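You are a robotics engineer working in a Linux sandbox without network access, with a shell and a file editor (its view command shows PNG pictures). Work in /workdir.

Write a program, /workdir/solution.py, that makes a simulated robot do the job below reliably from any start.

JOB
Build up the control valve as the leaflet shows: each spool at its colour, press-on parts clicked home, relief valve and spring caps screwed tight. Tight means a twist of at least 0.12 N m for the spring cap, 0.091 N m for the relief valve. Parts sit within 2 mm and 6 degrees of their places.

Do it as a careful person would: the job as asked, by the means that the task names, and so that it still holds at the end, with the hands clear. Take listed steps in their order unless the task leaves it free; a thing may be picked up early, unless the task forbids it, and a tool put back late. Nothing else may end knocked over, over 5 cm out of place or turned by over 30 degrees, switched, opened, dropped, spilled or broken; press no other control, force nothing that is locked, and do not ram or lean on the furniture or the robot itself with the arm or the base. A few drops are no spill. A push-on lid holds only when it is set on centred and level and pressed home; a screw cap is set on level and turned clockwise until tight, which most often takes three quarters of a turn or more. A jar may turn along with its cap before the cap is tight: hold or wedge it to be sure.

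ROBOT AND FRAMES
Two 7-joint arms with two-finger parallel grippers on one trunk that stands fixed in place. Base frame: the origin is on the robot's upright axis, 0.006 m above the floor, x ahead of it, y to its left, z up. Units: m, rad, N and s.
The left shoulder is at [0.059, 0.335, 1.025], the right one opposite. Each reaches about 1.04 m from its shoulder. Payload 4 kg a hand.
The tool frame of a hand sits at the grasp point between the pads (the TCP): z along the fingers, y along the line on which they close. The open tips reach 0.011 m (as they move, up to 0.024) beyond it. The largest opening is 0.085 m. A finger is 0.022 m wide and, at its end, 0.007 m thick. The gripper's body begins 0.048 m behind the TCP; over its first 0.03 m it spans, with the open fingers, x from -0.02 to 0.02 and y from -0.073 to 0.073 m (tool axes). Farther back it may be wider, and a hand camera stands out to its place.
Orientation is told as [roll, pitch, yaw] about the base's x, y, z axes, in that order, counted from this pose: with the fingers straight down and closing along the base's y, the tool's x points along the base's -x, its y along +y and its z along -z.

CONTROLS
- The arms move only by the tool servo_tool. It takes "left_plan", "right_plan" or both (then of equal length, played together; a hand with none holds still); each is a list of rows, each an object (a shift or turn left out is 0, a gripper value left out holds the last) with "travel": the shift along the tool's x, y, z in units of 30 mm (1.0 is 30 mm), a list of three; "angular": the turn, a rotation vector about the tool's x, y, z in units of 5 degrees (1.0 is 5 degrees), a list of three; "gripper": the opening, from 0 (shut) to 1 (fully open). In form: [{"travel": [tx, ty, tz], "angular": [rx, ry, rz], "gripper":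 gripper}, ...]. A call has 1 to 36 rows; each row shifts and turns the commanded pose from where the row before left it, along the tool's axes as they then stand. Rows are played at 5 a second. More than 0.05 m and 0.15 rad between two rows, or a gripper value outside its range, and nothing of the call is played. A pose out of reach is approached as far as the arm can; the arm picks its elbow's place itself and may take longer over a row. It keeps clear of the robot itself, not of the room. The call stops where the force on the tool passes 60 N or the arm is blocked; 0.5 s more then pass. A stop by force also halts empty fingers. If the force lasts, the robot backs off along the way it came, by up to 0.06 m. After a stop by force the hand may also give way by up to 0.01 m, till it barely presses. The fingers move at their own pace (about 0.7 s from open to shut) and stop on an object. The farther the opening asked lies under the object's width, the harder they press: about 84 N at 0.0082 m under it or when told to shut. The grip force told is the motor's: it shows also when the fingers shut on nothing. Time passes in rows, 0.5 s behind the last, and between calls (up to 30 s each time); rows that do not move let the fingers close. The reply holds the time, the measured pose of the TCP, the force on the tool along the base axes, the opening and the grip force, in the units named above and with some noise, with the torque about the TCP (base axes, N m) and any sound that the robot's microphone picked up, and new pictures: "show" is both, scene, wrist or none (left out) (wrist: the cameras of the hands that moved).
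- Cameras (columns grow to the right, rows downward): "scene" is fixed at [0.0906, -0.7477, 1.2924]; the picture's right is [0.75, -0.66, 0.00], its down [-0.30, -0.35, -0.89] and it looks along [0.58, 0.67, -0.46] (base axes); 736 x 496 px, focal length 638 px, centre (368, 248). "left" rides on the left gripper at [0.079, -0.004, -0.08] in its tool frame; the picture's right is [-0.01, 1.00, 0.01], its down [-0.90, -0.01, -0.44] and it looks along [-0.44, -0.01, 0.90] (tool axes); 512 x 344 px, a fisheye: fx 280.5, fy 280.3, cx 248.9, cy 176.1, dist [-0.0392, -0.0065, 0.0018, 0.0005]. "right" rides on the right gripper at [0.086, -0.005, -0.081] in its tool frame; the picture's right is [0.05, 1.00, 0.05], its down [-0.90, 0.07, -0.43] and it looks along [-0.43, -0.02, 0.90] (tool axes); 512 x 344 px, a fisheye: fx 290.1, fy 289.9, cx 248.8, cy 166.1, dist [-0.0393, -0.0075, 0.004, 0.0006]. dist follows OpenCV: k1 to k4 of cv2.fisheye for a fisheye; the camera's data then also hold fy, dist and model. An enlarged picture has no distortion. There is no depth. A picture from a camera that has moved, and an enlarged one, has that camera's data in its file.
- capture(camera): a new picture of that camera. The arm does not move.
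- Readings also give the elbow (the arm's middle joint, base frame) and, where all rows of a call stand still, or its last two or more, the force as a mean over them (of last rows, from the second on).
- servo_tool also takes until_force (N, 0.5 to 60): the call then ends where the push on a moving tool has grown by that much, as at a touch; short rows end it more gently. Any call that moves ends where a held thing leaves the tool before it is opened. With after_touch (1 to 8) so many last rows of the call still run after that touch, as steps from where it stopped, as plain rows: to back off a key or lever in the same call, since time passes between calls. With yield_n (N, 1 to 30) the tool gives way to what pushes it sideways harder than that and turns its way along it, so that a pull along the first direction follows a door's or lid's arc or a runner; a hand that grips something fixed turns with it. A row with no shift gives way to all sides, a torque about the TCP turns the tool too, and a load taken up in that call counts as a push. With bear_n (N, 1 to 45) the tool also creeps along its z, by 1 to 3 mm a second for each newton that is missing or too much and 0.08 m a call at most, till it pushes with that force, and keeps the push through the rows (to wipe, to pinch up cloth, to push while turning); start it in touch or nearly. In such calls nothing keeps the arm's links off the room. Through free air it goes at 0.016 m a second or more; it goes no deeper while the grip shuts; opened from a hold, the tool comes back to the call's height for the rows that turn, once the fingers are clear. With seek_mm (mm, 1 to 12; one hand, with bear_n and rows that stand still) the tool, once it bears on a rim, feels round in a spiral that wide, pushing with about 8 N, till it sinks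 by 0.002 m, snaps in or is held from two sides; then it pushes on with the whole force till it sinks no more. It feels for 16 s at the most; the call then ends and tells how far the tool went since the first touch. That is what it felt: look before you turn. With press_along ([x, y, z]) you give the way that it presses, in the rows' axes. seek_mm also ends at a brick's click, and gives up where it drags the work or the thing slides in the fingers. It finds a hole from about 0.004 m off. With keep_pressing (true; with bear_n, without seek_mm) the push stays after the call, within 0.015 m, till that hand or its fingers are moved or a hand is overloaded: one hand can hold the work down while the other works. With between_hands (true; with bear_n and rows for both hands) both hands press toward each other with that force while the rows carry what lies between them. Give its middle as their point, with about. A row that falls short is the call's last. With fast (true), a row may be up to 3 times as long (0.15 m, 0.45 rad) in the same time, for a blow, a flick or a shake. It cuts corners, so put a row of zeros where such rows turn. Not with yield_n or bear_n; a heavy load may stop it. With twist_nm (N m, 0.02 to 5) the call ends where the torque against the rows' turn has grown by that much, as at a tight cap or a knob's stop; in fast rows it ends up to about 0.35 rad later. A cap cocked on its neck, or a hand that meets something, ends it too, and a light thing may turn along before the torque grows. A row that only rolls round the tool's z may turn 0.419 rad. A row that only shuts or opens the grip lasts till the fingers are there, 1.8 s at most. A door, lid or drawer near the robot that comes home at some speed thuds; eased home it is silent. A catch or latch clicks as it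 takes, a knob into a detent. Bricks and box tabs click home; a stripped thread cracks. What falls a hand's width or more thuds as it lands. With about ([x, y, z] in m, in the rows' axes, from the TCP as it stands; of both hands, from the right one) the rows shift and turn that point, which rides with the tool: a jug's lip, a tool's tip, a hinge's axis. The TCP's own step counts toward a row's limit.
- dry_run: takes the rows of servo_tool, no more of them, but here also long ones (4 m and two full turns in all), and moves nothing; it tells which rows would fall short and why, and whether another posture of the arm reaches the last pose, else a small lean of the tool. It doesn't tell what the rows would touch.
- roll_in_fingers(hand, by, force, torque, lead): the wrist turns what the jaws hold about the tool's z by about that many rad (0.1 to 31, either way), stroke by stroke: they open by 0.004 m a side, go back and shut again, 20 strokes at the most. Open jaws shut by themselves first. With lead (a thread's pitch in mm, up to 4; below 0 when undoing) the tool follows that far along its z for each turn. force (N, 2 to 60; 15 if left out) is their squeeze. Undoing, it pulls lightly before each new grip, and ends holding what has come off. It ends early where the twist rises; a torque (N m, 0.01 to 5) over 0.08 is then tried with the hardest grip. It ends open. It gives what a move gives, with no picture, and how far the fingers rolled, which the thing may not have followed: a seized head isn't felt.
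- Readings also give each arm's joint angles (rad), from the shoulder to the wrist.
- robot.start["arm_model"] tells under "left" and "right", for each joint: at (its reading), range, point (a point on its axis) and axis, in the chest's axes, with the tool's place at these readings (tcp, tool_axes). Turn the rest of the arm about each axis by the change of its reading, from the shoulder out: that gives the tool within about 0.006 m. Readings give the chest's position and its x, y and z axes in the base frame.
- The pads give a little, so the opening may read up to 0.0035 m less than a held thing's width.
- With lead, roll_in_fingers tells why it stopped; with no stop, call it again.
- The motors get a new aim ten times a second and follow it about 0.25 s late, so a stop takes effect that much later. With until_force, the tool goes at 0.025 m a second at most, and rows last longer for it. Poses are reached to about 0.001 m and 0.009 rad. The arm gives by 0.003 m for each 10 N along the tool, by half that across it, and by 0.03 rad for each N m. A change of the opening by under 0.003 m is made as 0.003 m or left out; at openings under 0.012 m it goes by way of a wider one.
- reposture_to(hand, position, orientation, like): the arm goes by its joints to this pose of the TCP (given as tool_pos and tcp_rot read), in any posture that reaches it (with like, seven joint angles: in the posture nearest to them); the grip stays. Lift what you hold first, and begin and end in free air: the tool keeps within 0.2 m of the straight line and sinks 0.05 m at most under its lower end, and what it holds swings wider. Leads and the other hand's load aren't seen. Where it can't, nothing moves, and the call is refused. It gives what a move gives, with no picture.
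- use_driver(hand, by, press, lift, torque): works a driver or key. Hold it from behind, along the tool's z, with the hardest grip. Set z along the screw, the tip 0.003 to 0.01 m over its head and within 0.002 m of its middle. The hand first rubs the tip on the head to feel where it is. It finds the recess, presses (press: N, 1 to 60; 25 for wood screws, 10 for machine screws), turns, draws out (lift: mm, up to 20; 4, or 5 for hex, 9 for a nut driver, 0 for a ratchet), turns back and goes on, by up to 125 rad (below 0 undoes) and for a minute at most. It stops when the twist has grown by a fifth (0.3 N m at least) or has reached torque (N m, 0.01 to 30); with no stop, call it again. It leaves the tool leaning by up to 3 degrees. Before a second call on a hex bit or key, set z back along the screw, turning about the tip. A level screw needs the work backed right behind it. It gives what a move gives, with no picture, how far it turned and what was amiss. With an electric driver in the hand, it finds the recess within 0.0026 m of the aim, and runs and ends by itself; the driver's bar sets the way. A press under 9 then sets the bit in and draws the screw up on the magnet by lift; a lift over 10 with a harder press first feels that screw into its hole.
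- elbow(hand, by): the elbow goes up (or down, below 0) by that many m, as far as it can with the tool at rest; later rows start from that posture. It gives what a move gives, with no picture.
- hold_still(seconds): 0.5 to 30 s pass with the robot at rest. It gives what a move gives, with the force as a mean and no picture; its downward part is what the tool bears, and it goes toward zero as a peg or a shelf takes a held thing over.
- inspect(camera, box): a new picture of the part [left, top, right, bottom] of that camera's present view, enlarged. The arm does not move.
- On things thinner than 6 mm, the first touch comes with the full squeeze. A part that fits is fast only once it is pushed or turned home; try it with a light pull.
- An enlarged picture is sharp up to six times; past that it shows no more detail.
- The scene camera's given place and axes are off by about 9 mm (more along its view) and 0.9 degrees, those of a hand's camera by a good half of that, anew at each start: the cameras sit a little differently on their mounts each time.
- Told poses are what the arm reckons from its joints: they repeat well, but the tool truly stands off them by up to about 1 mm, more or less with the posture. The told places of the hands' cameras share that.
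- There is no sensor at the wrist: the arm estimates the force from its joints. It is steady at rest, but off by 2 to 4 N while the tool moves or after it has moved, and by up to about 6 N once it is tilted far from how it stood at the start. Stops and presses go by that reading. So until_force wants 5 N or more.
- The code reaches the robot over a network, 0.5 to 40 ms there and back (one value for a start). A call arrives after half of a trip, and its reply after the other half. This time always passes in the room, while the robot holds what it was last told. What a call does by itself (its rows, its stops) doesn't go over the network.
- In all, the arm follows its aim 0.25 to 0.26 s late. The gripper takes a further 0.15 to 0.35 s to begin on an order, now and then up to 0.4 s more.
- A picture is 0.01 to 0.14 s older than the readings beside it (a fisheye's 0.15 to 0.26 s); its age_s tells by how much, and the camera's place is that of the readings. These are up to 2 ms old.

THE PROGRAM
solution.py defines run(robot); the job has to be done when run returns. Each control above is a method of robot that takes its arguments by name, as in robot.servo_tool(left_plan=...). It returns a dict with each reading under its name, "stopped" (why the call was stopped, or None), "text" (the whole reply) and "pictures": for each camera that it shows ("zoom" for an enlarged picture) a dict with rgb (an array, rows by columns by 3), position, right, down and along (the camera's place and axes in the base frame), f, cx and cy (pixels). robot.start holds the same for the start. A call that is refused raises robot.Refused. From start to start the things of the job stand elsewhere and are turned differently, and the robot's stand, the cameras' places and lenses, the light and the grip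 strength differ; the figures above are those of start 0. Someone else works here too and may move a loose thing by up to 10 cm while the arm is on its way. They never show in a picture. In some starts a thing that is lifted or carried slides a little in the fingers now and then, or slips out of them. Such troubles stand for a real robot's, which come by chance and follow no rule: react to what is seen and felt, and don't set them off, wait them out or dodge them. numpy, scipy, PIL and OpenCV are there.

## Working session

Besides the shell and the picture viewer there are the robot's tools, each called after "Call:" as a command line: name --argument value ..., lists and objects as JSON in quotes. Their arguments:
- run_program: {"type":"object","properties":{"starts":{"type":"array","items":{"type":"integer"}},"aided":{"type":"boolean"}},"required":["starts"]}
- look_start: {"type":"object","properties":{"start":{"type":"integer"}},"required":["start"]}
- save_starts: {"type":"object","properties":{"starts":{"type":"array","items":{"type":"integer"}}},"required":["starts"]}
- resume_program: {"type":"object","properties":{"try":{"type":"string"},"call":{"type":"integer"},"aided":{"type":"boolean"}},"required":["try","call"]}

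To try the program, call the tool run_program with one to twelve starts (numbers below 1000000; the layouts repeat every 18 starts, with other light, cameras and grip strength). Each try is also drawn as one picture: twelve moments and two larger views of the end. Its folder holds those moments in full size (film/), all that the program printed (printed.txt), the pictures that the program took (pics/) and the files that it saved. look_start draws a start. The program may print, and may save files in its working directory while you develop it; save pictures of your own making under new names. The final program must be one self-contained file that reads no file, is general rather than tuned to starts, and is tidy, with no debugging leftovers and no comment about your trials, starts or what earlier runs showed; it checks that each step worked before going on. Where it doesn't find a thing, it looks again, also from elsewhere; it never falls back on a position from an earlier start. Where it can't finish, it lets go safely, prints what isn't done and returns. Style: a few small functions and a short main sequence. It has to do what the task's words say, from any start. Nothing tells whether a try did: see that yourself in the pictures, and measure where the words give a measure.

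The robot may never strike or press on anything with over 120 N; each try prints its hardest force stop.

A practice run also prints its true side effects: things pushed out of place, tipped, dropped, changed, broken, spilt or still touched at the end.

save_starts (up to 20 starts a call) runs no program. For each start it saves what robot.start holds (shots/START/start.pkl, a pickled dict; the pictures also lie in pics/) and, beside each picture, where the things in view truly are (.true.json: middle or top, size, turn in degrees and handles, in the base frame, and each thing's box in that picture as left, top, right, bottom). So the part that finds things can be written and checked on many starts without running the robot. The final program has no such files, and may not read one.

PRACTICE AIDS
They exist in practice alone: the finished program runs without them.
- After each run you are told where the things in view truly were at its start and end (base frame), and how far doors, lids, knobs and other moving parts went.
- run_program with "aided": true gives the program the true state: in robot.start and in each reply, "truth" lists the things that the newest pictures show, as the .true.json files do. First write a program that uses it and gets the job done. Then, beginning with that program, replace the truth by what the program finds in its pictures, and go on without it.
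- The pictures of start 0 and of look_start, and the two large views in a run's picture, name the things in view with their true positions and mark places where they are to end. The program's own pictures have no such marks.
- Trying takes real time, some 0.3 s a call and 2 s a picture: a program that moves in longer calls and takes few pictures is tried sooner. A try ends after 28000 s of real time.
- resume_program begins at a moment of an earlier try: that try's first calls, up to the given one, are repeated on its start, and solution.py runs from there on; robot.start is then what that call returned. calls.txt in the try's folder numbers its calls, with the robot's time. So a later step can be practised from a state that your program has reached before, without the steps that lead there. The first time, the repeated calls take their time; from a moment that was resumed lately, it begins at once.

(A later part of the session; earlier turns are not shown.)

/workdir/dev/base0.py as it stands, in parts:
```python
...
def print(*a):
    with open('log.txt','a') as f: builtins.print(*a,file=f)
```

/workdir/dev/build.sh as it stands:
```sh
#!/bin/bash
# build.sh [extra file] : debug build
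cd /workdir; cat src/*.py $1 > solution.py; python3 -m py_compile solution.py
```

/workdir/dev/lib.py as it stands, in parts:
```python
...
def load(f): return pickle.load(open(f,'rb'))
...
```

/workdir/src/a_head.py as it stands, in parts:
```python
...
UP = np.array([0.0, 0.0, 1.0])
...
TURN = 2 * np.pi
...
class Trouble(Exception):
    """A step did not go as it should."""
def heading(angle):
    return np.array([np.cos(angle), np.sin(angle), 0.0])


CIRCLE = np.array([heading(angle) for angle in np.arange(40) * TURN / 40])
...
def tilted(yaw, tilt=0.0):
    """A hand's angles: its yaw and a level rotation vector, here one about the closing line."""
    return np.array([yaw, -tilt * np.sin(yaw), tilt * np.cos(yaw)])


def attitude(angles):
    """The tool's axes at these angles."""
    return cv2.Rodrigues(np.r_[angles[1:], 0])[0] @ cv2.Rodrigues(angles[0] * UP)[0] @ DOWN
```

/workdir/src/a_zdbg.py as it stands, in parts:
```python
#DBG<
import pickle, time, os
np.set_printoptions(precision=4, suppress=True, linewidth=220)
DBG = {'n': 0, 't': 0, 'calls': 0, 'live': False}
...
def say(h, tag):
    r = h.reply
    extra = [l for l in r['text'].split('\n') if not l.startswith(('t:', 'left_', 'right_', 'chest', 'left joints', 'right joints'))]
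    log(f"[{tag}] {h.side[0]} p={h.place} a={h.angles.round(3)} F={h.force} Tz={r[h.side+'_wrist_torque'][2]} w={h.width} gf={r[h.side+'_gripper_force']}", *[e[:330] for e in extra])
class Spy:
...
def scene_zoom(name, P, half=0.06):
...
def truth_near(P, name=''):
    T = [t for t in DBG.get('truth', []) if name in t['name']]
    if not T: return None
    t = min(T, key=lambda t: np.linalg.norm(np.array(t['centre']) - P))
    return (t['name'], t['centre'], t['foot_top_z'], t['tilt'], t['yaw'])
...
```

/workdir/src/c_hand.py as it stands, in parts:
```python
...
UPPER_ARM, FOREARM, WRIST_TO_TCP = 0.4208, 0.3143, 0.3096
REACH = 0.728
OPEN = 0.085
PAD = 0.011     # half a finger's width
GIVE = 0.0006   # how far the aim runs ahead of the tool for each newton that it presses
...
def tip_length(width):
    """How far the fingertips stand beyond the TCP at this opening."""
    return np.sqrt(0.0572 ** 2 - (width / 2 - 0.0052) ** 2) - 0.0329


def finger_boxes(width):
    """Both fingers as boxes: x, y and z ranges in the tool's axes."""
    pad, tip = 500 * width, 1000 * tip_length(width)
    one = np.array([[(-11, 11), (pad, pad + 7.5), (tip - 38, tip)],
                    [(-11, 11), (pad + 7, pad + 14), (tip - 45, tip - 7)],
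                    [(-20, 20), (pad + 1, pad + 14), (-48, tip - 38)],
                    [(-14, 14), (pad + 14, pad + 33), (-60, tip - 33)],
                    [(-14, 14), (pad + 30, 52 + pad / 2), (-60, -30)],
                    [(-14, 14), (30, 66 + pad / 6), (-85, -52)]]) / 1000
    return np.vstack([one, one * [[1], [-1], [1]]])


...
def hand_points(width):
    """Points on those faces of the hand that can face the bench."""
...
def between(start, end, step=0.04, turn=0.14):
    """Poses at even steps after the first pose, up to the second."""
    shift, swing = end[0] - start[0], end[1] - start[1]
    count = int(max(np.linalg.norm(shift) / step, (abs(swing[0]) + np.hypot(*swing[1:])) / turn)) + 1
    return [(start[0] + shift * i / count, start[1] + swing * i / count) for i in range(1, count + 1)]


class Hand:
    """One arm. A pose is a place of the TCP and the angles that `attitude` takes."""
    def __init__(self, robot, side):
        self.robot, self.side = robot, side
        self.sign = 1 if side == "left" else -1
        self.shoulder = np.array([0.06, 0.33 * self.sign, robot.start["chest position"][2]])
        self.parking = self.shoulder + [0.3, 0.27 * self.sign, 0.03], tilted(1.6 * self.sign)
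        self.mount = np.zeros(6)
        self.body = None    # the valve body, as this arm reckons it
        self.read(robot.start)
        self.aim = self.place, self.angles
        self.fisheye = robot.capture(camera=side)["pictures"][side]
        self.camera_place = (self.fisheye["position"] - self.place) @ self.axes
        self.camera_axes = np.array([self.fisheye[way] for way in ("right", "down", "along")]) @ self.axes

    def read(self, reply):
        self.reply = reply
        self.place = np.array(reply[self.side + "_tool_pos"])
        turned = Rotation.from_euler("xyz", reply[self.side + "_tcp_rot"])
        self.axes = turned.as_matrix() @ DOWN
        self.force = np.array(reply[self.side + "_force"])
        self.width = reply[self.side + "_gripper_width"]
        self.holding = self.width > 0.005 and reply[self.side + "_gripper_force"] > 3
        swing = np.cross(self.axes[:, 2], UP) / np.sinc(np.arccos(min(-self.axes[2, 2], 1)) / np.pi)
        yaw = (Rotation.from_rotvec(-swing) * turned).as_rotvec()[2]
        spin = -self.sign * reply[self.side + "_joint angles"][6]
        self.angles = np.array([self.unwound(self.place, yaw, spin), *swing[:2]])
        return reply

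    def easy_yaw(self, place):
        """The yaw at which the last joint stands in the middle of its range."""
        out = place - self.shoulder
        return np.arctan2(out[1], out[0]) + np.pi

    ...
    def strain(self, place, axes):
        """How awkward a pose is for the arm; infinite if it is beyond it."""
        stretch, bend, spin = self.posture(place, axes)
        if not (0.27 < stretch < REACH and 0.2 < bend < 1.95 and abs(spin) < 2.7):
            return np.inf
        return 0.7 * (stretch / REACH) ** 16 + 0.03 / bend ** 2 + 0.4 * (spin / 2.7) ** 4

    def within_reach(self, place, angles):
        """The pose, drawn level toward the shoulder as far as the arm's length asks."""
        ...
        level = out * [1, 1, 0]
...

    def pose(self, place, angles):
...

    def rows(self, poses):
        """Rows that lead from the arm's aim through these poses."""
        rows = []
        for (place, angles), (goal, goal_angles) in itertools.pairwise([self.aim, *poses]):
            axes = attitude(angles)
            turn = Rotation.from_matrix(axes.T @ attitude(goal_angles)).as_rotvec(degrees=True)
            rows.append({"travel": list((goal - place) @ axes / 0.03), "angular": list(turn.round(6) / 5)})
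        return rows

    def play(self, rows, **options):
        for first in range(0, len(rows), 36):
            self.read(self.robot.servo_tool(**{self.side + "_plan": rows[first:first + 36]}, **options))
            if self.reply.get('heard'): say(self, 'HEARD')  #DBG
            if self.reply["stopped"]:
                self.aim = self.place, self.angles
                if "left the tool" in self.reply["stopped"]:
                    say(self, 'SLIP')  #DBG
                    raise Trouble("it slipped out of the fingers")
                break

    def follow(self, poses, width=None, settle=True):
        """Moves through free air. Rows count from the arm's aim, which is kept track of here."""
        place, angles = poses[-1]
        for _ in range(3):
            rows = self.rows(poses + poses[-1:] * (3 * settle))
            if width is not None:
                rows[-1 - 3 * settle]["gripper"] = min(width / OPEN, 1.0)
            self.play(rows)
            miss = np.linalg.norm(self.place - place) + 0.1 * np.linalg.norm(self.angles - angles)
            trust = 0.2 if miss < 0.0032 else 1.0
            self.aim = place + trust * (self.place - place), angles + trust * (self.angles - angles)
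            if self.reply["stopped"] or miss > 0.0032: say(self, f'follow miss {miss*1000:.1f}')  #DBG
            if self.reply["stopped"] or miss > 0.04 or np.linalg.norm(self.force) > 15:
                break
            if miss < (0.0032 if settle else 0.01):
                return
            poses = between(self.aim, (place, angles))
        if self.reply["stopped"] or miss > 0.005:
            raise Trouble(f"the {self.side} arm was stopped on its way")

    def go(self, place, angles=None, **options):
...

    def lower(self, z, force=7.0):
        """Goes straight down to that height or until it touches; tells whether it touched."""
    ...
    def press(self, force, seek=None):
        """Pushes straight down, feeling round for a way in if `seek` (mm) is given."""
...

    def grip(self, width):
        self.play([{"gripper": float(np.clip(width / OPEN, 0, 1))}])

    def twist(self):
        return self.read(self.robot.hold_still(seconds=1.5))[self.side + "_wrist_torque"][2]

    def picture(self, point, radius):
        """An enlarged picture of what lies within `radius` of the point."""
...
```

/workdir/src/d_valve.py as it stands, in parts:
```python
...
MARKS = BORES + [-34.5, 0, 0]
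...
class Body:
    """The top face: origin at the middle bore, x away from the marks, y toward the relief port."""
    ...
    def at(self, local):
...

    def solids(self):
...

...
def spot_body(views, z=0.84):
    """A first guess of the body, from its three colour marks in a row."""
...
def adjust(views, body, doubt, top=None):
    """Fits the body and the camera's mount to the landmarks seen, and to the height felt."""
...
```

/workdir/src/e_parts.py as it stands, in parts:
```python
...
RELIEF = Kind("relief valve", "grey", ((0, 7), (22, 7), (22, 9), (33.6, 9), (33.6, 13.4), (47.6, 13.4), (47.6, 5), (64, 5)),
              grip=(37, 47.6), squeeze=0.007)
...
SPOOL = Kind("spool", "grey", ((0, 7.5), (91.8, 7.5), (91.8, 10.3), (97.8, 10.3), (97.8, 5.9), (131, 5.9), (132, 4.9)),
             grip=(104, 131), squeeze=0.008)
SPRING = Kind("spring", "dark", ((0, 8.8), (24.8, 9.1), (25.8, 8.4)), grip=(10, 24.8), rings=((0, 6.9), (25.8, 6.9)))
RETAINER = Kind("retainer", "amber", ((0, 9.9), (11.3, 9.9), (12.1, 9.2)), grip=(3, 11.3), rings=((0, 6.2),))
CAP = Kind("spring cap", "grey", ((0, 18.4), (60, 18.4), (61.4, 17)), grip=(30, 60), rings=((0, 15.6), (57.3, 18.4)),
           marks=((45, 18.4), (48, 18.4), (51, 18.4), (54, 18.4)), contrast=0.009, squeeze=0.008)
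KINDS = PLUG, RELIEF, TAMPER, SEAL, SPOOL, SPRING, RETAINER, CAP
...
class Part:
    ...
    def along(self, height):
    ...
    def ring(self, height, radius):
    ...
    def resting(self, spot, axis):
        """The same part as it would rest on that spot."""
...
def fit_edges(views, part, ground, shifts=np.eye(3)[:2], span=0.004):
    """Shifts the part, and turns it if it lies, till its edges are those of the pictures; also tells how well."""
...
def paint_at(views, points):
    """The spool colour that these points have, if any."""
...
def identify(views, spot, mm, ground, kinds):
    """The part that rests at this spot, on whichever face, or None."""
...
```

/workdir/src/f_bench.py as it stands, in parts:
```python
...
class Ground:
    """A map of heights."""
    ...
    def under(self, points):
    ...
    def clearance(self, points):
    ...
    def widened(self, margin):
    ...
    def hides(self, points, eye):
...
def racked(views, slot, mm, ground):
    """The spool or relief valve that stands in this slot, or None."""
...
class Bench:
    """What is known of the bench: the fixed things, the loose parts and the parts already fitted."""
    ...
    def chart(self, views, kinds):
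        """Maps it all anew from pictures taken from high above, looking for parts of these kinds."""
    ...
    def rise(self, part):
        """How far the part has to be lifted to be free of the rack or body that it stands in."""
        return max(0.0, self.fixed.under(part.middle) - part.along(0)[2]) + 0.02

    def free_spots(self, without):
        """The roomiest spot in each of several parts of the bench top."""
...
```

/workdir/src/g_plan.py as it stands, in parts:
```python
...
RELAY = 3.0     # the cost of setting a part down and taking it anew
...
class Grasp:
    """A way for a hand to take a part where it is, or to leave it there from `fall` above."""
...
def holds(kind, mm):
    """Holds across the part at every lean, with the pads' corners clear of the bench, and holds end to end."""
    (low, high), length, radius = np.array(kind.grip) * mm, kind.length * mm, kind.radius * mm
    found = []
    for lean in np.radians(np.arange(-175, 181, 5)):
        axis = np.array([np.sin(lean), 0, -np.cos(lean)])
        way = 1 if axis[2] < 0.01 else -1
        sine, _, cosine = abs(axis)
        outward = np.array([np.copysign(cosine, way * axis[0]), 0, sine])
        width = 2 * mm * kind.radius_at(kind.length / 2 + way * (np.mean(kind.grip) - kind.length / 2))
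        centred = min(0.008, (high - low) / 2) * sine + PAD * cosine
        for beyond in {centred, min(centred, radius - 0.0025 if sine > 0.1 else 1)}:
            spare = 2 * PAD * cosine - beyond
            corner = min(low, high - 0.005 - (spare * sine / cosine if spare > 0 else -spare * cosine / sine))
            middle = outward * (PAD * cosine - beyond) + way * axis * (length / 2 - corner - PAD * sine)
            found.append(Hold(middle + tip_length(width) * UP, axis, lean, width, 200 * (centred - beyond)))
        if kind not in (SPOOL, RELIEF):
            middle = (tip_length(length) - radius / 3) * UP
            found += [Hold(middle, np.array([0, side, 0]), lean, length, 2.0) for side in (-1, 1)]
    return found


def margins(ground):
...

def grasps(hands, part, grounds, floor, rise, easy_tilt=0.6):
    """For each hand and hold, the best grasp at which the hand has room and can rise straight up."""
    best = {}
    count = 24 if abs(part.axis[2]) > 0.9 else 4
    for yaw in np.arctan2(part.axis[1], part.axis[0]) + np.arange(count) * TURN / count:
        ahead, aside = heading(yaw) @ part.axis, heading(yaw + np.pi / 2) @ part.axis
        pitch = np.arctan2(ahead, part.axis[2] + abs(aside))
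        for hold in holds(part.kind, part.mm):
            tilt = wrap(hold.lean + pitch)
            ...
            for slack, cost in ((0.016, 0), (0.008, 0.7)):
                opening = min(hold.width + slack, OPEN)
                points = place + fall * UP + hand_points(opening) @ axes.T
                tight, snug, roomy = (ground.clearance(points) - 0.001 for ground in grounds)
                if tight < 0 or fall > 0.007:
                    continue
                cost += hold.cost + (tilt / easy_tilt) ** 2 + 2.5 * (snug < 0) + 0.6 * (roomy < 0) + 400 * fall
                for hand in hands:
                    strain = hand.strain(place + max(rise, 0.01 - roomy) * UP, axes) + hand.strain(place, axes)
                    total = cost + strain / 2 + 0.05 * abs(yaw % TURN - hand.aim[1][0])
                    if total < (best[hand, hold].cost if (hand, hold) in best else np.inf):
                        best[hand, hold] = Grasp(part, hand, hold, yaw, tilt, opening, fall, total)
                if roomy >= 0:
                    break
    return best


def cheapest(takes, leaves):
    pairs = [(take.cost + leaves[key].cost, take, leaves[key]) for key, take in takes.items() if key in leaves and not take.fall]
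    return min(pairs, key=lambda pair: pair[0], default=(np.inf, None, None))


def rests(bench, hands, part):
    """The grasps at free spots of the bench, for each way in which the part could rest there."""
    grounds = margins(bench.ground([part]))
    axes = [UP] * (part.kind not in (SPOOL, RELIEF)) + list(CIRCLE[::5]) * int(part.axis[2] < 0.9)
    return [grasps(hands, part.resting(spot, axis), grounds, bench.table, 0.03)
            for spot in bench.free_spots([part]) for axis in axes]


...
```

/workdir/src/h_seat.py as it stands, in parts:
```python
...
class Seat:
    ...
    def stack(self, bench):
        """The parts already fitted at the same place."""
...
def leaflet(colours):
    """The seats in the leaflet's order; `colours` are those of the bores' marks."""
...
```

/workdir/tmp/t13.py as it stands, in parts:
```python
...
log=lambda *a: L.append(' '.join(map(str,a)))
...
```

```bash
cd /workdir && python3 - <<'EOF'
s=open('src/c_hand.py').read()
s=s.replace('[(-11, 11), (pad + 7, pad + 14), (tip - 45, tip - 7)]','[(-8, 8), (pad + 7, pad + 14), (tip - 45, tip - 7)]')
s=s.replace('''        self.body = None    # the valve body, as this arm reckons it
''','''        self.body = None    # the valve body, as this arm reckons it
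        self.load = None    # the part in the fingers, in the tool's axes
        self.clicked = False
''')
s=s.replace('''        self.holding = self.width > 0.005 and reply[self.side + "_gripper_force"] > 3
''','''        heard = str(reply.get("heard"))
        self.clicked = "snap" in heard or self.clicked and "pop" not in heard
''')
s=s.replace('''                    say(self, 'SLIP')  #DBG
''','''                    say(self, 'SLIP')  #DBG
                    self.load = None
''')
s=s.replace('''                rows[-1 - 3 * settle]["gripper"] = min(width / OPEN, 1.0)
''','''                rows.insert(len(poses), {"gripper": min(width / OPEN, 1.0)})
''')
s=s.replace('''    def grip(self, width):''','''    def turn(self, place, yaw, step, **options):
        """Turns the upright hand to that yaw, by `step` in each row, while it sinks to the place."""
        level, goal = (np.r_[place[:2], self.aim[0][2]], tilted(self.aim[1][0])), (place, tilted(yaw))
        rows = self.rows([level, *between(level, goal, turn=step)])
        self.aim = goal
        self.play(rows, **options)
        if options: say(self, 'turn')  #DBG

    def grip(self, width):''')
s=s.replace('''    def rows(self, poses):''','''    def held(self):
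        """The load in the base's axes."""
        return replace(self.load, middle=self.place + self.axes @ self.load.middle, axis=self.axes @ self.load.axis)

    def unfold(self):
        """Goes to the parking place with the elbow up."""
        place, angles = self.parking
        self.read(self.robot.reposture_to(hand=self.side, position=list(place), orientation=[0, 0, angles[0]], like=ELBOW_UP))
        self.aim = self.place, self.angles

    def rows(self, poses):''')
s=s.replace("OPEN = 0.085\n","ELBOW_UP = [-0.73, 0.15, 0, 1.6, 0, 1.4, 2.27]\nOPEN = 0.085\n")
s=s.replace("REACH = 0.728","REACH = 0.731")
open('src/c_hand.py','w').write(s)

s=open('src/g_plan.py').read()
s=s.replace('''        for beyond in {centred, min(centred, radius - 0.0025 if sine > 0.1 else 1)}:''','''        shifted = (centred - 0.005, centred + 0.005) if sine < 0.2 else (min(centred, radius - 0.0025),)
        for beyond in {centred, *shifted}:''')
s=s.replace("200 * (centred - beyond)","200 * abs(centred - beyond)")
a=s.index('def rests(')
s=s[:a]+'''def takes(bench, hands, part):
    return grasps(hands, part, margins(bench.ground([part])), bench.table, bench.rise(part))


def rests(bench, hands, part):
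    """The grasps at free spots of the bench, for each way in which the part could rest there."""
    grounds = margins(bench.ground([part]))
    axes = [UP] * (part.kind not in (SPOOL, RELIEF)) + list(CIRCLE[::5]) * int(part.axis[2] < 0.9)
    return [grasps(hands, part.resting(spot, axis), grounds, bench.table, 0.03)
            for spot in bench.free_spots([part]) for axis in axes]


def next_move(bench, hands, parts, seat):
    """How to take which of these parts and where to leave it: in its seat, or at a rest on the way there."""
    leaves = grasps(hands, seat.part(bench.body, seat.rest), margins(bench.ground(seat.stack(bench))), 0, seat.rise(bench), 0.35)
    sources = [takes(bench, hands, part) for part in parts]
    move = cheapest(sources, [leaves])
    if move[0] > RELAY + 0.5:
        for relay in rests(bench, hands, min(parts, key=lambda part: part.axis[2])) * 3:
            to_go = RELAY + cheapest([relay], [leaves])[0]
            for key, grasp in relay.items():
                if grasp.cost + to_go < (leaves[key].cost if key in leaves else np.inf):
                    leaves[key] = replace(grasp, cost=grasp.cost + to_go)
        move = cheapest(sources, [leaves])
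    if move[0] == np.inf:
        raise Trouble("no hand can take it there")
    log('MOVE', parts[0].kind.name, move[1].hand.side, f'cost {move[0]:.1f} lean {np.degrees(move[1].hold.lean):.0f} hc {move[1].hold.cost:.1f}', *[f'| {g.part.middle.round(3)} ax {g.part.axis.round(1)} yaw {g.yaw % TURN:.2f} tilt {np.degrees(g.tilt):.0f} c {g.cost:.1f} fall {g.fall*1000:.0f} open {(g.opening-g.hold.width)*1000:.0f}' for g in move[1:]])  #DBG
    return move[1:]


def vantage(bench, grasp):
    """A pose above the grasp, raised or turned as far as it takes for the camera to see the part."""
    hand, part, ground = grasp.hand, grasp.part, bench.ground([grasp.part])
    tight, choices = bench.ground().widened(0.002), [(2.0, grasp.pose(0.07))]
    for lift, turn in itertools.product((0.07, 0.13, 0.2), (0, -0.8, 0.8, -1.6, 1.6, -2.4, 2.4)):
        place, angles = hand.pose(grasp.pose()[0] + lift * UP, tilted(grasp.yaw + turn, np.clip(grasp.tilt, -0.36, 0.36)))
        axes = attitude(angles)
        if hand.strain(place, axes) < np.inf and tight.clearance(place + hand_points(grasp.opening) @ axes.T) > 0.005:
            hidden = ground.hides(part.ring(part.kind.grip[0], part.kind.radius), place + axes @ hand.camera_place).mean()
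            choices.append((hidden + lift + 0.1 * abs(turn), (place, angles)))
    return min(choices, key=lambda choice: choice[0])[1]


def free_yaws(hand, place, width, ground):
    """The longest run of yaws through which the upright hand can turn at this place."""
    yaws = hand.easy_yaw(place) + np.linspace(-2.3, 2.3, 47)
    runs, _ = ndimage.label([hand.strain(place, axes) < np.inf and ground.clearance(place + hand_points(width) @ axes.T) > 0
                             for axes in map(attitude, map(tilted, yaws))])
    return yaws[runs == np.argmax(np.bincount(runs, minlength=2)[1:]) + 1]


def clear_way(hand, goal, points, ground):
    """The lowest way on which these points of the tool keep well clear: up and across, then down to the goal."""
    def raised(pose, level):
        return np.maximum(pose[0], [-1, -1, level]), pose[1]

    def line(start, end, *steps):
        return [hand.within_reach(*pose) for pose in between(start, end, *steps)]

    roomy = ground.widened(0.014)
    for level in np.arange(min(hand.aim[0][2], goal[0][2]), 1.25, 0.01):
        start, end = raised(hand.aim, level), raised(goal, level)
        up = line(hand.aim, start, 0.025)
        if all(roomy.clearance(place + points @ attitude(angles).T) > 0.012 for place, angles in up[-1:] + line(start, end, 0.01, 0.07)):
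            return up + up[-1:] + line(start, end), line(end, goal, 0.025)
    raise Trouble("there is no clear way")


'''
s=s.replace('''def cheapest(takes, leaves):
    pairs = [(take.cost + leaves[key].cost, take, leaves[key]) for key, take in takes.items() if key in leaves and not take.fall]
''','''def cheapest(sources, goals):
    """The cost and the two grasps of the best move from one of these sources to one of these goals."""
    pairs = [(take.cost + goal[key].cost, take, goal[key]) for source, goal in itertools.product(sources, goals)
             for key, take in source.items() if key in goal and not take.fall]
''')
open('src/g_plan.py','w').write(s)
EOF
cat > src/i_look.py <<'EOF'
# ---------------------------------------------------------------- looking round

def overlook(hand, x, y):
    """A wide picture of the bench from high above this point."""
    eye = np.array([x, y, 1.19])
    angles = tilted(hand.easy_yaw(eye), 0.3)
    hand.go(eye - attitude(angles) @ hand.camera_place, angles, width=OPEN)
    return hand.picture(eye - 0.45 * UP, 0.3)


def find_body(hand):
    for x, y in ((0.6, 0), (0.62, -0.12), (0.55, 0.08), (0.7, -0.05), (0.48, -0.05), (0.55, -0.25)):
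        body = spot_body([overlook(hand, x, y)])
        if body:
            return body
    raise Trouble("the valve body does not show")


def calibrate(hand, body):
    """Measures the body and the camera's mount from five sides and by a touch; returns the marks' colours."""
    middle, views = body.at([-20, 29, 0]), []
    for spin, aside, height in ((2.2, 0, 0.08), (1.1, -0.08, 0.18), (0, 0, 0.08), (-1.1, 0.08, 0.18), (-2.2, 0, 0.12)):
        yaw = hand.easy_yaw(middle) - hand.sign * spin
        hand.go(middle + 0.04 * heading(yaw) + aside * heading(yaw - hand.sign * np.pi / 2) + height * UP, tilted(yaw))
        views.append(hand.picture(middle, 0.13))
    for doubt in (15, 6, 3):
        body, hand.mount = adjust(views, body, doubt)
    spot = min(body.at([[-30, 29, 0], [-28, 126, 0]]), key=lambda spot: np.linalg.norm(spot - hand.shoulder))
    hand.go(spot + 0.09 * UP, tilted(body.yaw - hand.sign * np.pi / 2), width=0)
    hand.go(spot + 0.045 * UP)
    touched, top = hand.lower(spot[2]), hand.place[2] - tip_length(0)
    hand.go(spot + 0.2 * UP, width=OPEN)
    if not touched:
        raise Trouble("the valve body is not where it seemed to be")
    hand.body, hand.mount = adjust(views, body, 3, top)
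    return [paint_at(views, hand.body.at(mark + 4 * CIRCLE - [7, 0, 0])) for mark in MARKS]


def measure_valve(hands):
    """The body as both hands find it, and the colours of its marks."""
    for attempt in reversed(range(3)):
        try:
            body = find_body(hands[0])
            for hand in hands:
                colours = calibrate(hand, body)
                hand.go(*hand.parking)
                body = hand.body
            log('colours', colours)  #DBG
            if sorted(colours) != ["blue", "red", "yellow"]:
                raise Trouble("the colour marks cannot be read")
            other = hands[0].body
            return Body((body.origin + other.origin) / 2, (body.yaw + other.yaw) / 2, (body.mm + other.mm) / 2), colours
        except Trouble:
            log('TROUBLE in calibration', sys.exc_info()[1])  #DBG
            for hand in hands:
                hand.go(np.r_[hand.place[:2], 1.06], width=OPEN)
                hand.go(*hand.parking)
            if not attempt:
                raise


EOF
cat > src/j_work.py <<'EOF'
# ---------------------------------------------------------------- the work

THREAD = 22.2   # rad from where a thread starts to its stop


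class Fitter:
    """Works through the leaflet with one hand at a time."""

    def __init__(self, hands):
        body, colours = measure_valve(hands)
        self.hands, self.bench, self.seats = hands, Bench(body), leaflet(colours)
        self.hand = None        # the hand that is over the bench
        self.origin = None      # the grasp at which its load was taken
        self.seated = False     # whether the next seat's part already rests in it
        self.surveys = 0

    def park(self):
        if self.hand:
            self.travel(self.hand, self.hand.pose(*self.hand.parking))
            self.hand = None

    def travel(self, hand, goal, width=None):
        """Goes there over everything in the way, once the other hand has made room."""
        if hand is not self.hand:
            self.park()
            self.hand = hand
        points = [hand_points(round(opening, 3)) for opening in (hand.width, hand.width if width is None else width)]
        across, down = clear_way(hand, goal, np.vstack(points + (hand.load.solids() if hand.load else [])), self.bench.ground())
        hand.follow(across, width, settle=False)
        hand.follow(down)

    def survey(self):
        """Maps the bench, each time from somewhere else."""
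        self.park()
        shift, views = 0.04 * heading(2.4 * self.surveys) * bool(self.surveys), []
        for hand in self.hands:
            for x, y in ((0.52, 0.12), (0.8, 0.12), (0.8, 0.38), (0.52, 0.38)):
                DBG['note'] = ('survey', self.surveys)  #DBG
                views.append(overlook(hand, x + shift[0], y * hand.sign + shift[1]))
            hand.go(*hand.parking)
        self.surveys += 1
        self.bench.chart(views, [seat.kind for seat in self.seats[self.seated:]])
        dump_bench(self)  #DBG

    def look_at(self, grasp):
        """Measures the part anew from close by."""
        bench, hand, part = self.bench, grasp.hand, grasp.part
        self.travel(hand, vantage(bench, grasp), grasp.opening)
        DBG['note'] = ('look', part.kind.name, part.middle, part.axis, bench.mm, bench.table)  #DBG
        views = [hand.picture(part.along(part.kind.grip[0]), 0.04 + part.kind.length * part.mm / 2)]
        spot = np.r_[part.middle[:2], bench.table]
        if bench.rise(part) > 0.03:
            seen = racked(views, spot, bench.mm, bench.fixed)
        else:
            seen = identify(views, spot, bench.mm, bench.fixed, [part.kind])
        if not seen or (seen.kind, seen.colour) != (part.kind, part.colour):
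            raise Trouble("it is no longer where it was")
        log('seen', (seen.middle - part.middle) * 1000, seen.axis, truth_near(seen.middle))  #DBG
        part.middle, part.axis = seen.middle, seen.axis

    def pick(self, grasp):
        hand, part, above, (place, _) = grasp.hand, grasp.part, grasp.pose(0.035), grasp.pose()
        if np.linalg.norm((hand.place - place)[:2]) < 0.006 and np.linalg.norm(hand.angles - above[1]) < 0.1:
            hand.follow(between(hand.aim, above, 0.025), grasp.opening)
        else:
            self.travel(hand, above, grasp.opening)
        if hand.lower(place[2]) and hand.lower(place[2]) and hand.place[2] > place[2] + 0.003:
            raise Trouble("the fingers came down on something")
        middle = (part.middle - hand.place) @ hand.axes * [1, 0, 1]
        hand.grip(grasp.hold.width - part.kind.squeeze)
        say(hand, f'gripped {grasp.hold.width:.4f} off {(middle - grasp.hold.middle) * 1000}')  #DBG
        if not hand.grips(grasp.hold.width):
            hand.grip(grasp.opening)
            raise Trouble("the fingers did not close on it")
        hand.load, self.origin = replace(part, middle=middle, axis=grasp.hold.axis), grasp
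        self.bench.loose.remove(part)
        check_load(hand, 'gripped')  #DBG

    def set_down(self, grasp, part, rise):
        """Lowers the load into the place of `part`, feeling for the way in; tells whether it got there."""
        hand = grasp.hand
        grasp = replace(grasp, part=part, hold=replace(grasp.hold, middle=hand.load.middle))
        self.travel(hand, grasp.pose(rise))
        check_load(hand, 'carried')  #DBG
        hand.go(hand.aim[0] + (part.along(0) - hand.held().along(0)) * [1, 1, 0])
        log('foot off', (part.along(0) - hand.held().along(0)) * 1000)  #DBG
        z = grasp.pose()[0][2]
        touched = hand.lower(z - 0.006)
        for _ in range(2):
            if hand.place[2] > z + 0.0033:
                hand.press(8, seek=4)
                touched = hand.lower(z - 0.006)
        log(f'set down {(hand.place[2] - z) * 1000:.1f}', touched)  #DBG
        return touched and abs(hand.place[2] - z) < 0.004

    def release(self, grasp):
        grasp.hand.load = None
        grasp.hand.grip(grasp.opening)

    def relay(self, grasp):
        """Leaves the load at a rest on the bench or in the rack."""
        self.set_down(grasp, grasp.part, self.bench.rise(grasp.part))
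        self.release(grasp)
        self.bench.loose.append(grasp.part)

    def make_room(self):
        """Moves the parts that the spools would wall in to where there is room."""
        bench = self.bench
        later = margins(Ground(bench.scenery.heights, [solid for seat in self.seats for solid in seat.part(bench.body, seat.home).solids()]))
        for part in [part for part in bench.loose if part.kind in (SPRING, RETAINER, CAP)]:
            if not grasps(self.hands, part, later, bench.table, 0.02):
                _, take, leave = cheapest([takes(bench, self.hands, part)], rests(bench, self.hands, part))
                log('make room', part, bool(take))  #DBG
                if take:
                    self.look_at(take)
                    self.pick(take)
                    self.relay(leave)

    def bring(self, seat):
        """Moves a part for this seat into it, or a stage nearer."""
        bench = self.bench
        parts = [part for part in bench.loose if (part.kind, part.colour) == (seat.kind, seat.colour)]
        if not parts:
            raise Trouble("it does not show on the bench")
        take, _ = next_move(bench, self.hands, parts, seat)
        self.look_at(take)
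        take, leave = next_move(bench, self.hands, [take.part], seat)
        self.pick(take)
        if leave.part.middle[2] < bench.table + 0.05:
            return self.relay(leave)
        self.hand.clicked = False
        if not self.set_down(leave, seat.part(self.hand.body, seat.rest), seat.rise(bench)):
            raise Trouble("it does not go in")
        self.release(leave)
        bench.fitted.append(seat.part(bench.body, seat.rest))
        self.seated = True

    def stand_over(self, seat, height, width, lift):
        """Brings an upright hand's fingertips `lift` above that height on the body; returns the place and the free yaws."""
        ground = self.bench.scenery.widened(0.008)
        for hand in sorted(self.hands, key=lambda hand: hand is not self.hand):
            place = hand.body.at(seat.where + height * UP) + tip_length(width) * UP
            yaws = free_yaws(hand, place + 0.02 * UP, width, ground)
            if len(yaws) > 14:
                yaw = yaws[-1] if width else np.clip(hand.aim[1][0], yaws[0], yaws[-1])
                self.travel(hand, (place + lift * UP, tilted(yaw)), width)
                return place, yaws
        raise Trouble("no hand can stand upright over it")

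    def feel(self, seat, forces=()):
        """Presses on the part's top with rising force till it clicks; tells how far it then is from home."""
        place, _ = self.stand_over(seat, seat.home + seat.kind.length, 0, 0.015)
        hand = self.hand
        hand.lower(place[2] - 0.004)
        for force in forces:
            if not hand.clicked:
                hand.press(force)
        log(f'felt {(hand.place[2] - place[2]) * 1000:.1f} clicked', hand.clicked)  #DBG
        return hand.place[2] - place[2]

    def screw(self, seat):
        """Turns the part clockwise, stroke by stroke, till it bears well over the twist asked for."""
        width, mm = 2 * seat.kind.radius * self.bench.mm, self.bench.mm
        wide, shut = width + 0.007, width - 0.005
        start, yaws = self.stand_over(seat, seat.rest + seat.kind.grip[1] - 7, width + 0.012, 0.014)
        hand, turned, first = self.hand, 0.0, yaws[-1] - 0.15
        span = (first - yaws[0]) // (TURN / 6) * TURN / 6

        def place(angle):
            return start - UP * min(angle / THREAD, 1) * (seat.rest - seat.home) * mm

        if hand.lower(start[2]):
            raise Trouble("the fingers came down on it")
        stopped = False
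        while turned < 2 * THREAD:
            hand.turn(place(turned), first, 0.1)
            idle = hand.twist() if stopped else 0
            hand.grip(shut)
            if not hand.grips(width):
                hand.grip(wide)
                raise Trouble("the fingers did not close on it")
            for step in np.arange(1, 9) * 0.03 if stopped else ():
                hand.turn(place(turned), first - step, 0.1)
                twist = hand.twist() - idle
                log(f'wring {step:.2f} went {first - hand.angles[0]:.3f} twist {twist:.2f} idle {idle}')  #DBG
                if twist > seat.twist + 0.15:
                    log(f'TIGHT after {turned:.1f}')  #DBG
                    return hand.grip(wide)
            fast = turned + span < THREAD - 3.5
            stroke = span if fast else min(span, TURN / 3)
            hand.turn(place(turned + stroke), first - stroke, 0.4 if fast else 0.07, twist_nm=0.35)
            stopped, turned = bool(hand.reply["stopped"]), turned + first - hand.angles[0]
            hand.grip(wide)
            hand.turn(place(turned), yaws[-1], 0.4)
        raise Trouble("its thread does not take")

    def fasten(self, seat):
        if seat.twist:
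            self.screw(seat)
        if (seat.clicks or seat.twist) and abs(self.feel(seat, (15, 25, 35, 45) * seat.clicks)) > 0.002:
            raise Trouble("it is not home")
        self.bench.fitted[-1] = seat.part(self.bench.body, seat.home)
        self.seated = False

    def fit_next(self):
        """Fits the leaflet's next part; after any mishap the bench is mapped anew and it is tried again."""
        seat = self.seats[0]
        log('=====', seat)  #DBG
        for attempt in range(6):
            try:
                if self.hand and self.hand.load:
                    self.relay(self.origin)
                if attempt or not self.surveys:
                    self.survey()
                if seat.kind is SPOOL:
                    self.make_room()
                for _ in range(5):
                    if not self.seated:
                        self.bring(seat)
                if self.seated:
                    self.fasten(seat)
                    return self.seats.pop(0)
            except Trouble as trouble:
                log('TROUBLE', seat, trouble)  #DBG
                print(f"{seat}: {trouble}")
        raise Trouble(f"the {seat} could not be fitted")


def run(robot):
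    robot = Spy(robot)  #DBG
    hands = [Hand(robot, side) for side in ("right", "left")]
    for hand in hands:
        hand.unfold()
    fitter = Fitter(hands)
    try:
        while fitter.seats:
            fitter.fit_next()
        print("The valve is built up.")
    except Trouble as trouble:
        print(f"Stopped: {trouble}. Not done: {', '.join(map(str, fitter.seats))}.")
    fitter.park()
    scene_zoom('end', fitter.bench.body.origin, 0.1)  #DBG
EOF
python3 - <<'EOF'
s=open('/workdir/src/c_hand.py').read()
s=s.replace('''    def twist(self):''','''    def grips(self, width):
        """Whether the fingers press on something of this width."""
        return abs(self.width + 0.001 - width) < 0.0042 and self.reply[self.side + "_gripper_force"] > 1.5

    def twist(self):''')
open('/workdir/src/c_hand.py','w').write(s)
s=open('/workdir/src/a_zdbg.py').read()
s=s.replace("import pickle, time, os","import pickle, time, os, sys")
s=s.replace('#DBG>','''def dump_bench(f):
    B = f.bench; b = B.body
    log('BENCH', [sum(p.kind is k for p in B.loose) for k in KINDS], [(p.kind.name, p.axis.round(1)) for p in B.loose if p.axis[2] < 0.9])
    pickle.dump(dict(body=(b.origin, b.yaw, b.mm), top=B.top, blocks=B.blocks, scenery=B.scenery.heights, loose=[(p.kind.name, p.middle, p.axis, p.colour) for p in B.loose],
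        cal={h.side: (h.body.origin, h.body.yaw, h.body.mm, h.mount) for h in f.hands}, left=len(f.seats), seated=f.seated), open(f'bench{f.surveys - 1}.pkl', 'wb'))
def check_load(hand, tag):
    p = hand.held(); DBG['note'] = (tag, p.kind.name, p.middle, p.axis, p.mm)
    v = hand.picture(p.middle, 0.02 + p.kind.length * p.mm / 2)
    q, sc = fit_edges([v], p, Ground(0))
    log(tag, 'in hand', (q.middle - p.middle) @ hand.axes * 1000, round(sc, 2), 'w', hand.width, truth_near(p.middle), p.middle)
#DBG>''')
open('/workdir/src/a_zdbg.py','w').write(s)
EOF
dev/build.sh; grep -h "gripped" runs/01*/log.txt | cut -c1-200 | head -20; python3 tmp/t13.py 0 3
```

```text
#8 17s [gripped] r p=[ 0.5807 -0.1866  0.7717] a=[4.594 0.    0.   ] F=[1.1 0.4 2.8] Tz=0.13 w=0.0151 gf=37.0
#26 40s [gripped] r p=[ 0.6213 -0.3099  0.7716] a=[ 4.599 -0.002 -0.004] F=[ 0.2 -0.2  0.1] Tz=0.22 w=0.0151 gf=36.2
#43 65s [gripped] l p=[0.6678 0.1725 0.8391] a=[1.501 0.002 0.   ] F=[ 0.7  0.2 -1.8] Tz=-0.01 w=0.0269 gf=36.6
#13 204s [gripped] r p=[ 0.393  -0.2812  0.7627] a=[ 4.6    0.002 -0.004] F=[1.2 0.4 0.2] Tz=0.31 w=0.0192 gf=36.7
#29 231s [gripped] r p=[ 0.4112 -0.0865  0.763 ] a=[ 4.597 -0.004  0.   ] F=[0.9 0.6 2. ] Tz=0.21 w=0.0139 gf=36.6
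#6 295s [gripped] l p=[0.4744 0.0916 0.7599] a=[-0.101  0.003  0.002] F=[ 0.4  2.6 -0.5] Tz=-0.02 w=0.024 gf=1.1
#25 320s [gripped] l p=[0.5523 0.3451 0.7597] a=[ 1.452 -0.002 -0.004] F=[-1.1  1.   1.8] Tz=0.09 w=0.0224 gf=2.4
#43 344s [gripped] l p=[0.6696 0.2278 0.8752] a=[1.454 0.003 0.   ] F=[1.2 1.4 0.1] Tz=0.02 w=0.0128 gf=36.7
#61 369s [gripped] l p=[0.6733 0.335  0.8763] a=[1.456 0.    0.   ] F=[1.1 1.2 0.7] Tz=0.05 w=0.0128 gf=36.6
#79 398s [gripped] l p=[0.6709 0.2809 0.8747] a=[1.451 0.004 0.   ] F=[1.5 0.8 0. ] Tz=0.01 w=0.0128 gf=36.5
#6 424s [gripped] l p=[0.5855 0.2488 0.7703] a=[0.503 0.    0.002] F=[-0.2  1.5  0.8] Tz=0.07 w=0.0192 gf=16.9
#23 449s [gripped] l p=[0.563  0.4171 0.7695] a=[ 0.494 -0.002 -0.001] F=[ 1.1  2.2 -0.1] Tz=-0.02 w=0.0201 gf=17.3
#39 478s [gripped] r p=[ 0.4667 -0.0359  0.7594] a=[ 6.081 -0.002  0.   ] F=[ 1.7  1.2 -1.4] Tz=0.32 w=0.0213 gf=36.6
#59 504s [gripped] r p=[ 0.397  -0.3231  0.7601] a=[ 4.599 -0.001 -0.002] F=[ 1.1  1.9 -1.3] Tz=0.14 w=0.0213 gf=36.9
#92 546s [gripped] r p=[ 0.4993 -0.3     0.7979] a=[4.597 0.    0.   ] F=[ 0.   0.1 -0.7] Tz=0.1 w=0.0399 gf=36.4
  FAIL retainer [(array([ 0.714 , -0.0887,  0.7398]), array([0., 0., 1.]))]
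_start0 27  plug:R10/10(0.2)  plug:L5/5(0.1) valve:L5/5(0.2) r cap:R5/5(0.2) seal:R0/0(0.1) seal:L5/5(0.1) seal:R-5/-5(1.2) spool:L15/15(0.3) spool:L10/10(0.2) spool:L5/5(0.2) pring:R0/0(0.1) pring:R5/5(0.1) pring:L5/5(0.3) ainer:R0/0(0.1) ainer:R0/0(0.1) ainer:g cap:R55/-35(3.1) g cap:R5/5(0.3) R60/-30(3.4) g cap:Re20/20(3.0) R60/-30(3.4) 
  FAIL seal [(array([ 0.7244, -0.038 ,  0.7546]), array([0., 0., 1.]))]
_start3 20  plug:R10/10(0.2)  plug:R0/0(0.4) valve:L10/10(0.7) r cap:R5/5(0.2) seal:R5/5(0.5) seal:R5/5(1.8) seal:spool:L20/20(0.5) spool:L15/15(0.5) spool:L10/10(0.4) pring:R0/0(0.1) pring:R0/0(0.2) pring:R5/5(0.5) ainer:R-5/-5(0.2) ainer:R5/5(0.5) ainer:R0/0(1.0) g cap:R5/5(0.2) g cap:R50/-40(2.5) g cap:R-40/50(1.5) R5/5(0.1) 
```

```bash
cd /workdir && python3 - <<'EOF'
def sub(f,a,b):
    s=open(f).read(); assert a in s,(f,a); open(f,'w').write(s.replace(a,b))
sub('src/c_hand.py','"_gripper_force"] > 1.5','"_gripper_force"] > 0.8')
sub('src/f_bench.py','return max(0.0, self.fixed.under(part.middle) - part.along(0)[2]) + 0.02','return max(0.035, self.fixed.under(part.middle) - part.along(0)[2] + 0.02)')
sub('src/j_work.py','bench.rise(part) > 0.03:','bench.rise(part) > 0.04:')
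sub('src/g_plan.py','''                    strain = hand.strain(place + max(rise, 0.01 - roomy) * UP, axes) + hand.strain(place, axes)
                    total = cost + strain / 2 + 0.05 * abs(yaw % TURN - hand.aim[1][0])
                    if total < (best[hand, hold].cost if (hand, hold) in best else np.inf):
                        best[hand, hold] = Grasp(part, hand, hold, yaw, tilt, opening, fall, total)
''','''                    strain = hand.strain(place + rise * UP, axes) + hand.strain(place, axes)
                    grasp = Grasp(part, hand, hold, yaw, tilt, opening, fall, cost + strain / 2 + 0.05 * abs(yaw % TURN - hand.aim[1][0]))
                    if better(grasp, best) and (roomy > 0 or all(
                            grounds[0].clearance(points + grasp.pose(lift)[0] - place) > 0 for lift in (0.06, 0.09, 0.12))):
                        best[hand, hold] = grasp
''')
sub('src/g_plan.py','''def grasps(''','''def better(grasp, known):
    rival = known.get((grasp.hand, grasp.hold))
    return grasp.cost < (rival.cost if rival else np.inf)


def grasps(''')
sub('src/g_plan.py','''                if grasp.cost + to_go < (leaves[key].cost if key in leaves else np.inf):
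                    leaves[key] = replace(grasp, cost=grasp.cost + to_go)
''','''                grasp = replace(grasp, cost=grasp.cost + to_go)
                if better(grasp, leaves):
                    leaves[key] = grasp
''')
EOF
cat > dev/sub.py <<'EOF'
def sub(f,a,b):
    f='/workdir/src/'+f; s=open(f).read(); assert s.count(a)==1,(f,a,s.count(a)); open(f,'w').write(s.replace(a,b))
EOF
dev/build.sh; python3 tmp/t13.py 3
```

```text
  FAIL seal [(array([ 0.7244, -0.038 ,  0.7546]), array([0., 0., 1.]))]
_start3 20  plug:R10/10(0.2)  plug:R0/0(0.4) valve:L10/10(0.7) r cap:R5/5(0.2) seal:R5/5(0.5) seal:R5/5(1.8) seal:spool:L20/20(0.5) spool:L15/15(0.5) spool:L10/10(0.4) pring:R0/0(0.1) pring:R0/0(0.2) pring:R5/5(0.5) ainer:R-5/-5(0.2) ainer:R5/5(0.5) ainer:R0/0(1.0) g cap:R5/5(0.2) g cap:R50/-40(2.5) g cap:R-40/50(1.5) R5/5(0.1) 
```

Call:
run_program --starts '[4]' --aided true

```text
start 4: the program ran to its end; ended at 1853 s after 869 calls; force stops 0; side effects: none; picture: runs/024_start4/film.png
truly, at the start (base frame, m): red-collared spool middle [0.669, 0.227, 0.808], turned 7.0 degrees; centring spring middle [0.562, 0.417, 0.746], turned 116.0 degrees; yellow-collared spool middle [0.673, 0.335, 0.808], turned 116.0 degrees; centring spring middle [0.826, 0.373, 0.746], turned 51.0 degrees; blue-collared spool middle [0.671, 0.281, 0.808], turned -20.0 degrees; centring spring middle [0.586, 0.248, 0.746], turned -47.0 degrees; port plug middle [0.58, -0.187, 0.745], turned -144.0 degrees; port plug middle [0.621, -0.31, 0.745], turned 57.0 degrees; relief valve middle [0.668, 0.173, 0.812], turned -154.0 degrees; tamper cap middle [0.393, -0.281, 0.743], turned 164.0 degrees; spool seal middle [0.553, 0.345, 0.738], turned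 17.0 degrees; spool seal middle [0.474, 0.092, 0.738], turned -133.0 degrees; spool seal middle [0.41, -0.086, 0.738], turned -43.0 degrees; spring retainer middle [0.669, -0.025, 0.739], turned 174.0 degrees; spring retainer middle [0.467, -0.035, 0.739], turned 68.0 degrees; spring retainer middle [0.396, -0.322, 0.739], turned -61.0 degrees
truly, at the end (base frame, m): red-collared spool middle [0.587, 0.032, 0.829], turned 2.0 degrees; centring spring middle [0.572, -0.091, 0.877], turned 108.0 degrees; yellow-collared spool middle [0.579, -0.03, 0.829], turned 116.0 degrees; centring spring middle [0.586, 0.032, 0.877], turned 50.0 degrees; blue-collared spool middle [0.572, -0.092, 0.829], turned -20.0 degrees; centring spring middle [0.579, -0.03, 0.877], turned -48.0 degrees; port plug middle [0.555, 0.068, 0.85], turned -129.0 degrees; port plug middle [0.54, -0.057, 0.85], turned -3.0 degrees; relief valve middle [0.594, 0.095, 0.844], turned -18.0 degrees; tamper cap middle [0.594, 0.095, 0.872], turned 164.0 degrees; spool seal middle [0.579, -0.03, 0.851], turned -177.0 degrees; spool seal middle [0.587, 0.033, 0.851], turned -154.0 degrees; spool seal middle [0.572, -0.092, 0.851], turned -44.0 degrees; spring retainer middle [0.579, -0.03, 0.898], turned 54.0 degrees; spring retainer middle [0.572, -0.092, 0.898], turned -61.0 degrees; spring cap middle [0.579, -0.03, 0.879], turned -58.0 degrees
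seal: it does not go in
seal: it slipped out of the fingers
red spool: it slipped out of the fingers
spring cap: it slipped out of the fingers
spring cap: the right arm was stopped on its way
spring cap: the right arm was stopped on its way
spring cap: the right arm was stopped on its way
spring cap: the right arm was stopped on its way
spring cap: the right arm was stopped on its way
The valve is built up.
```

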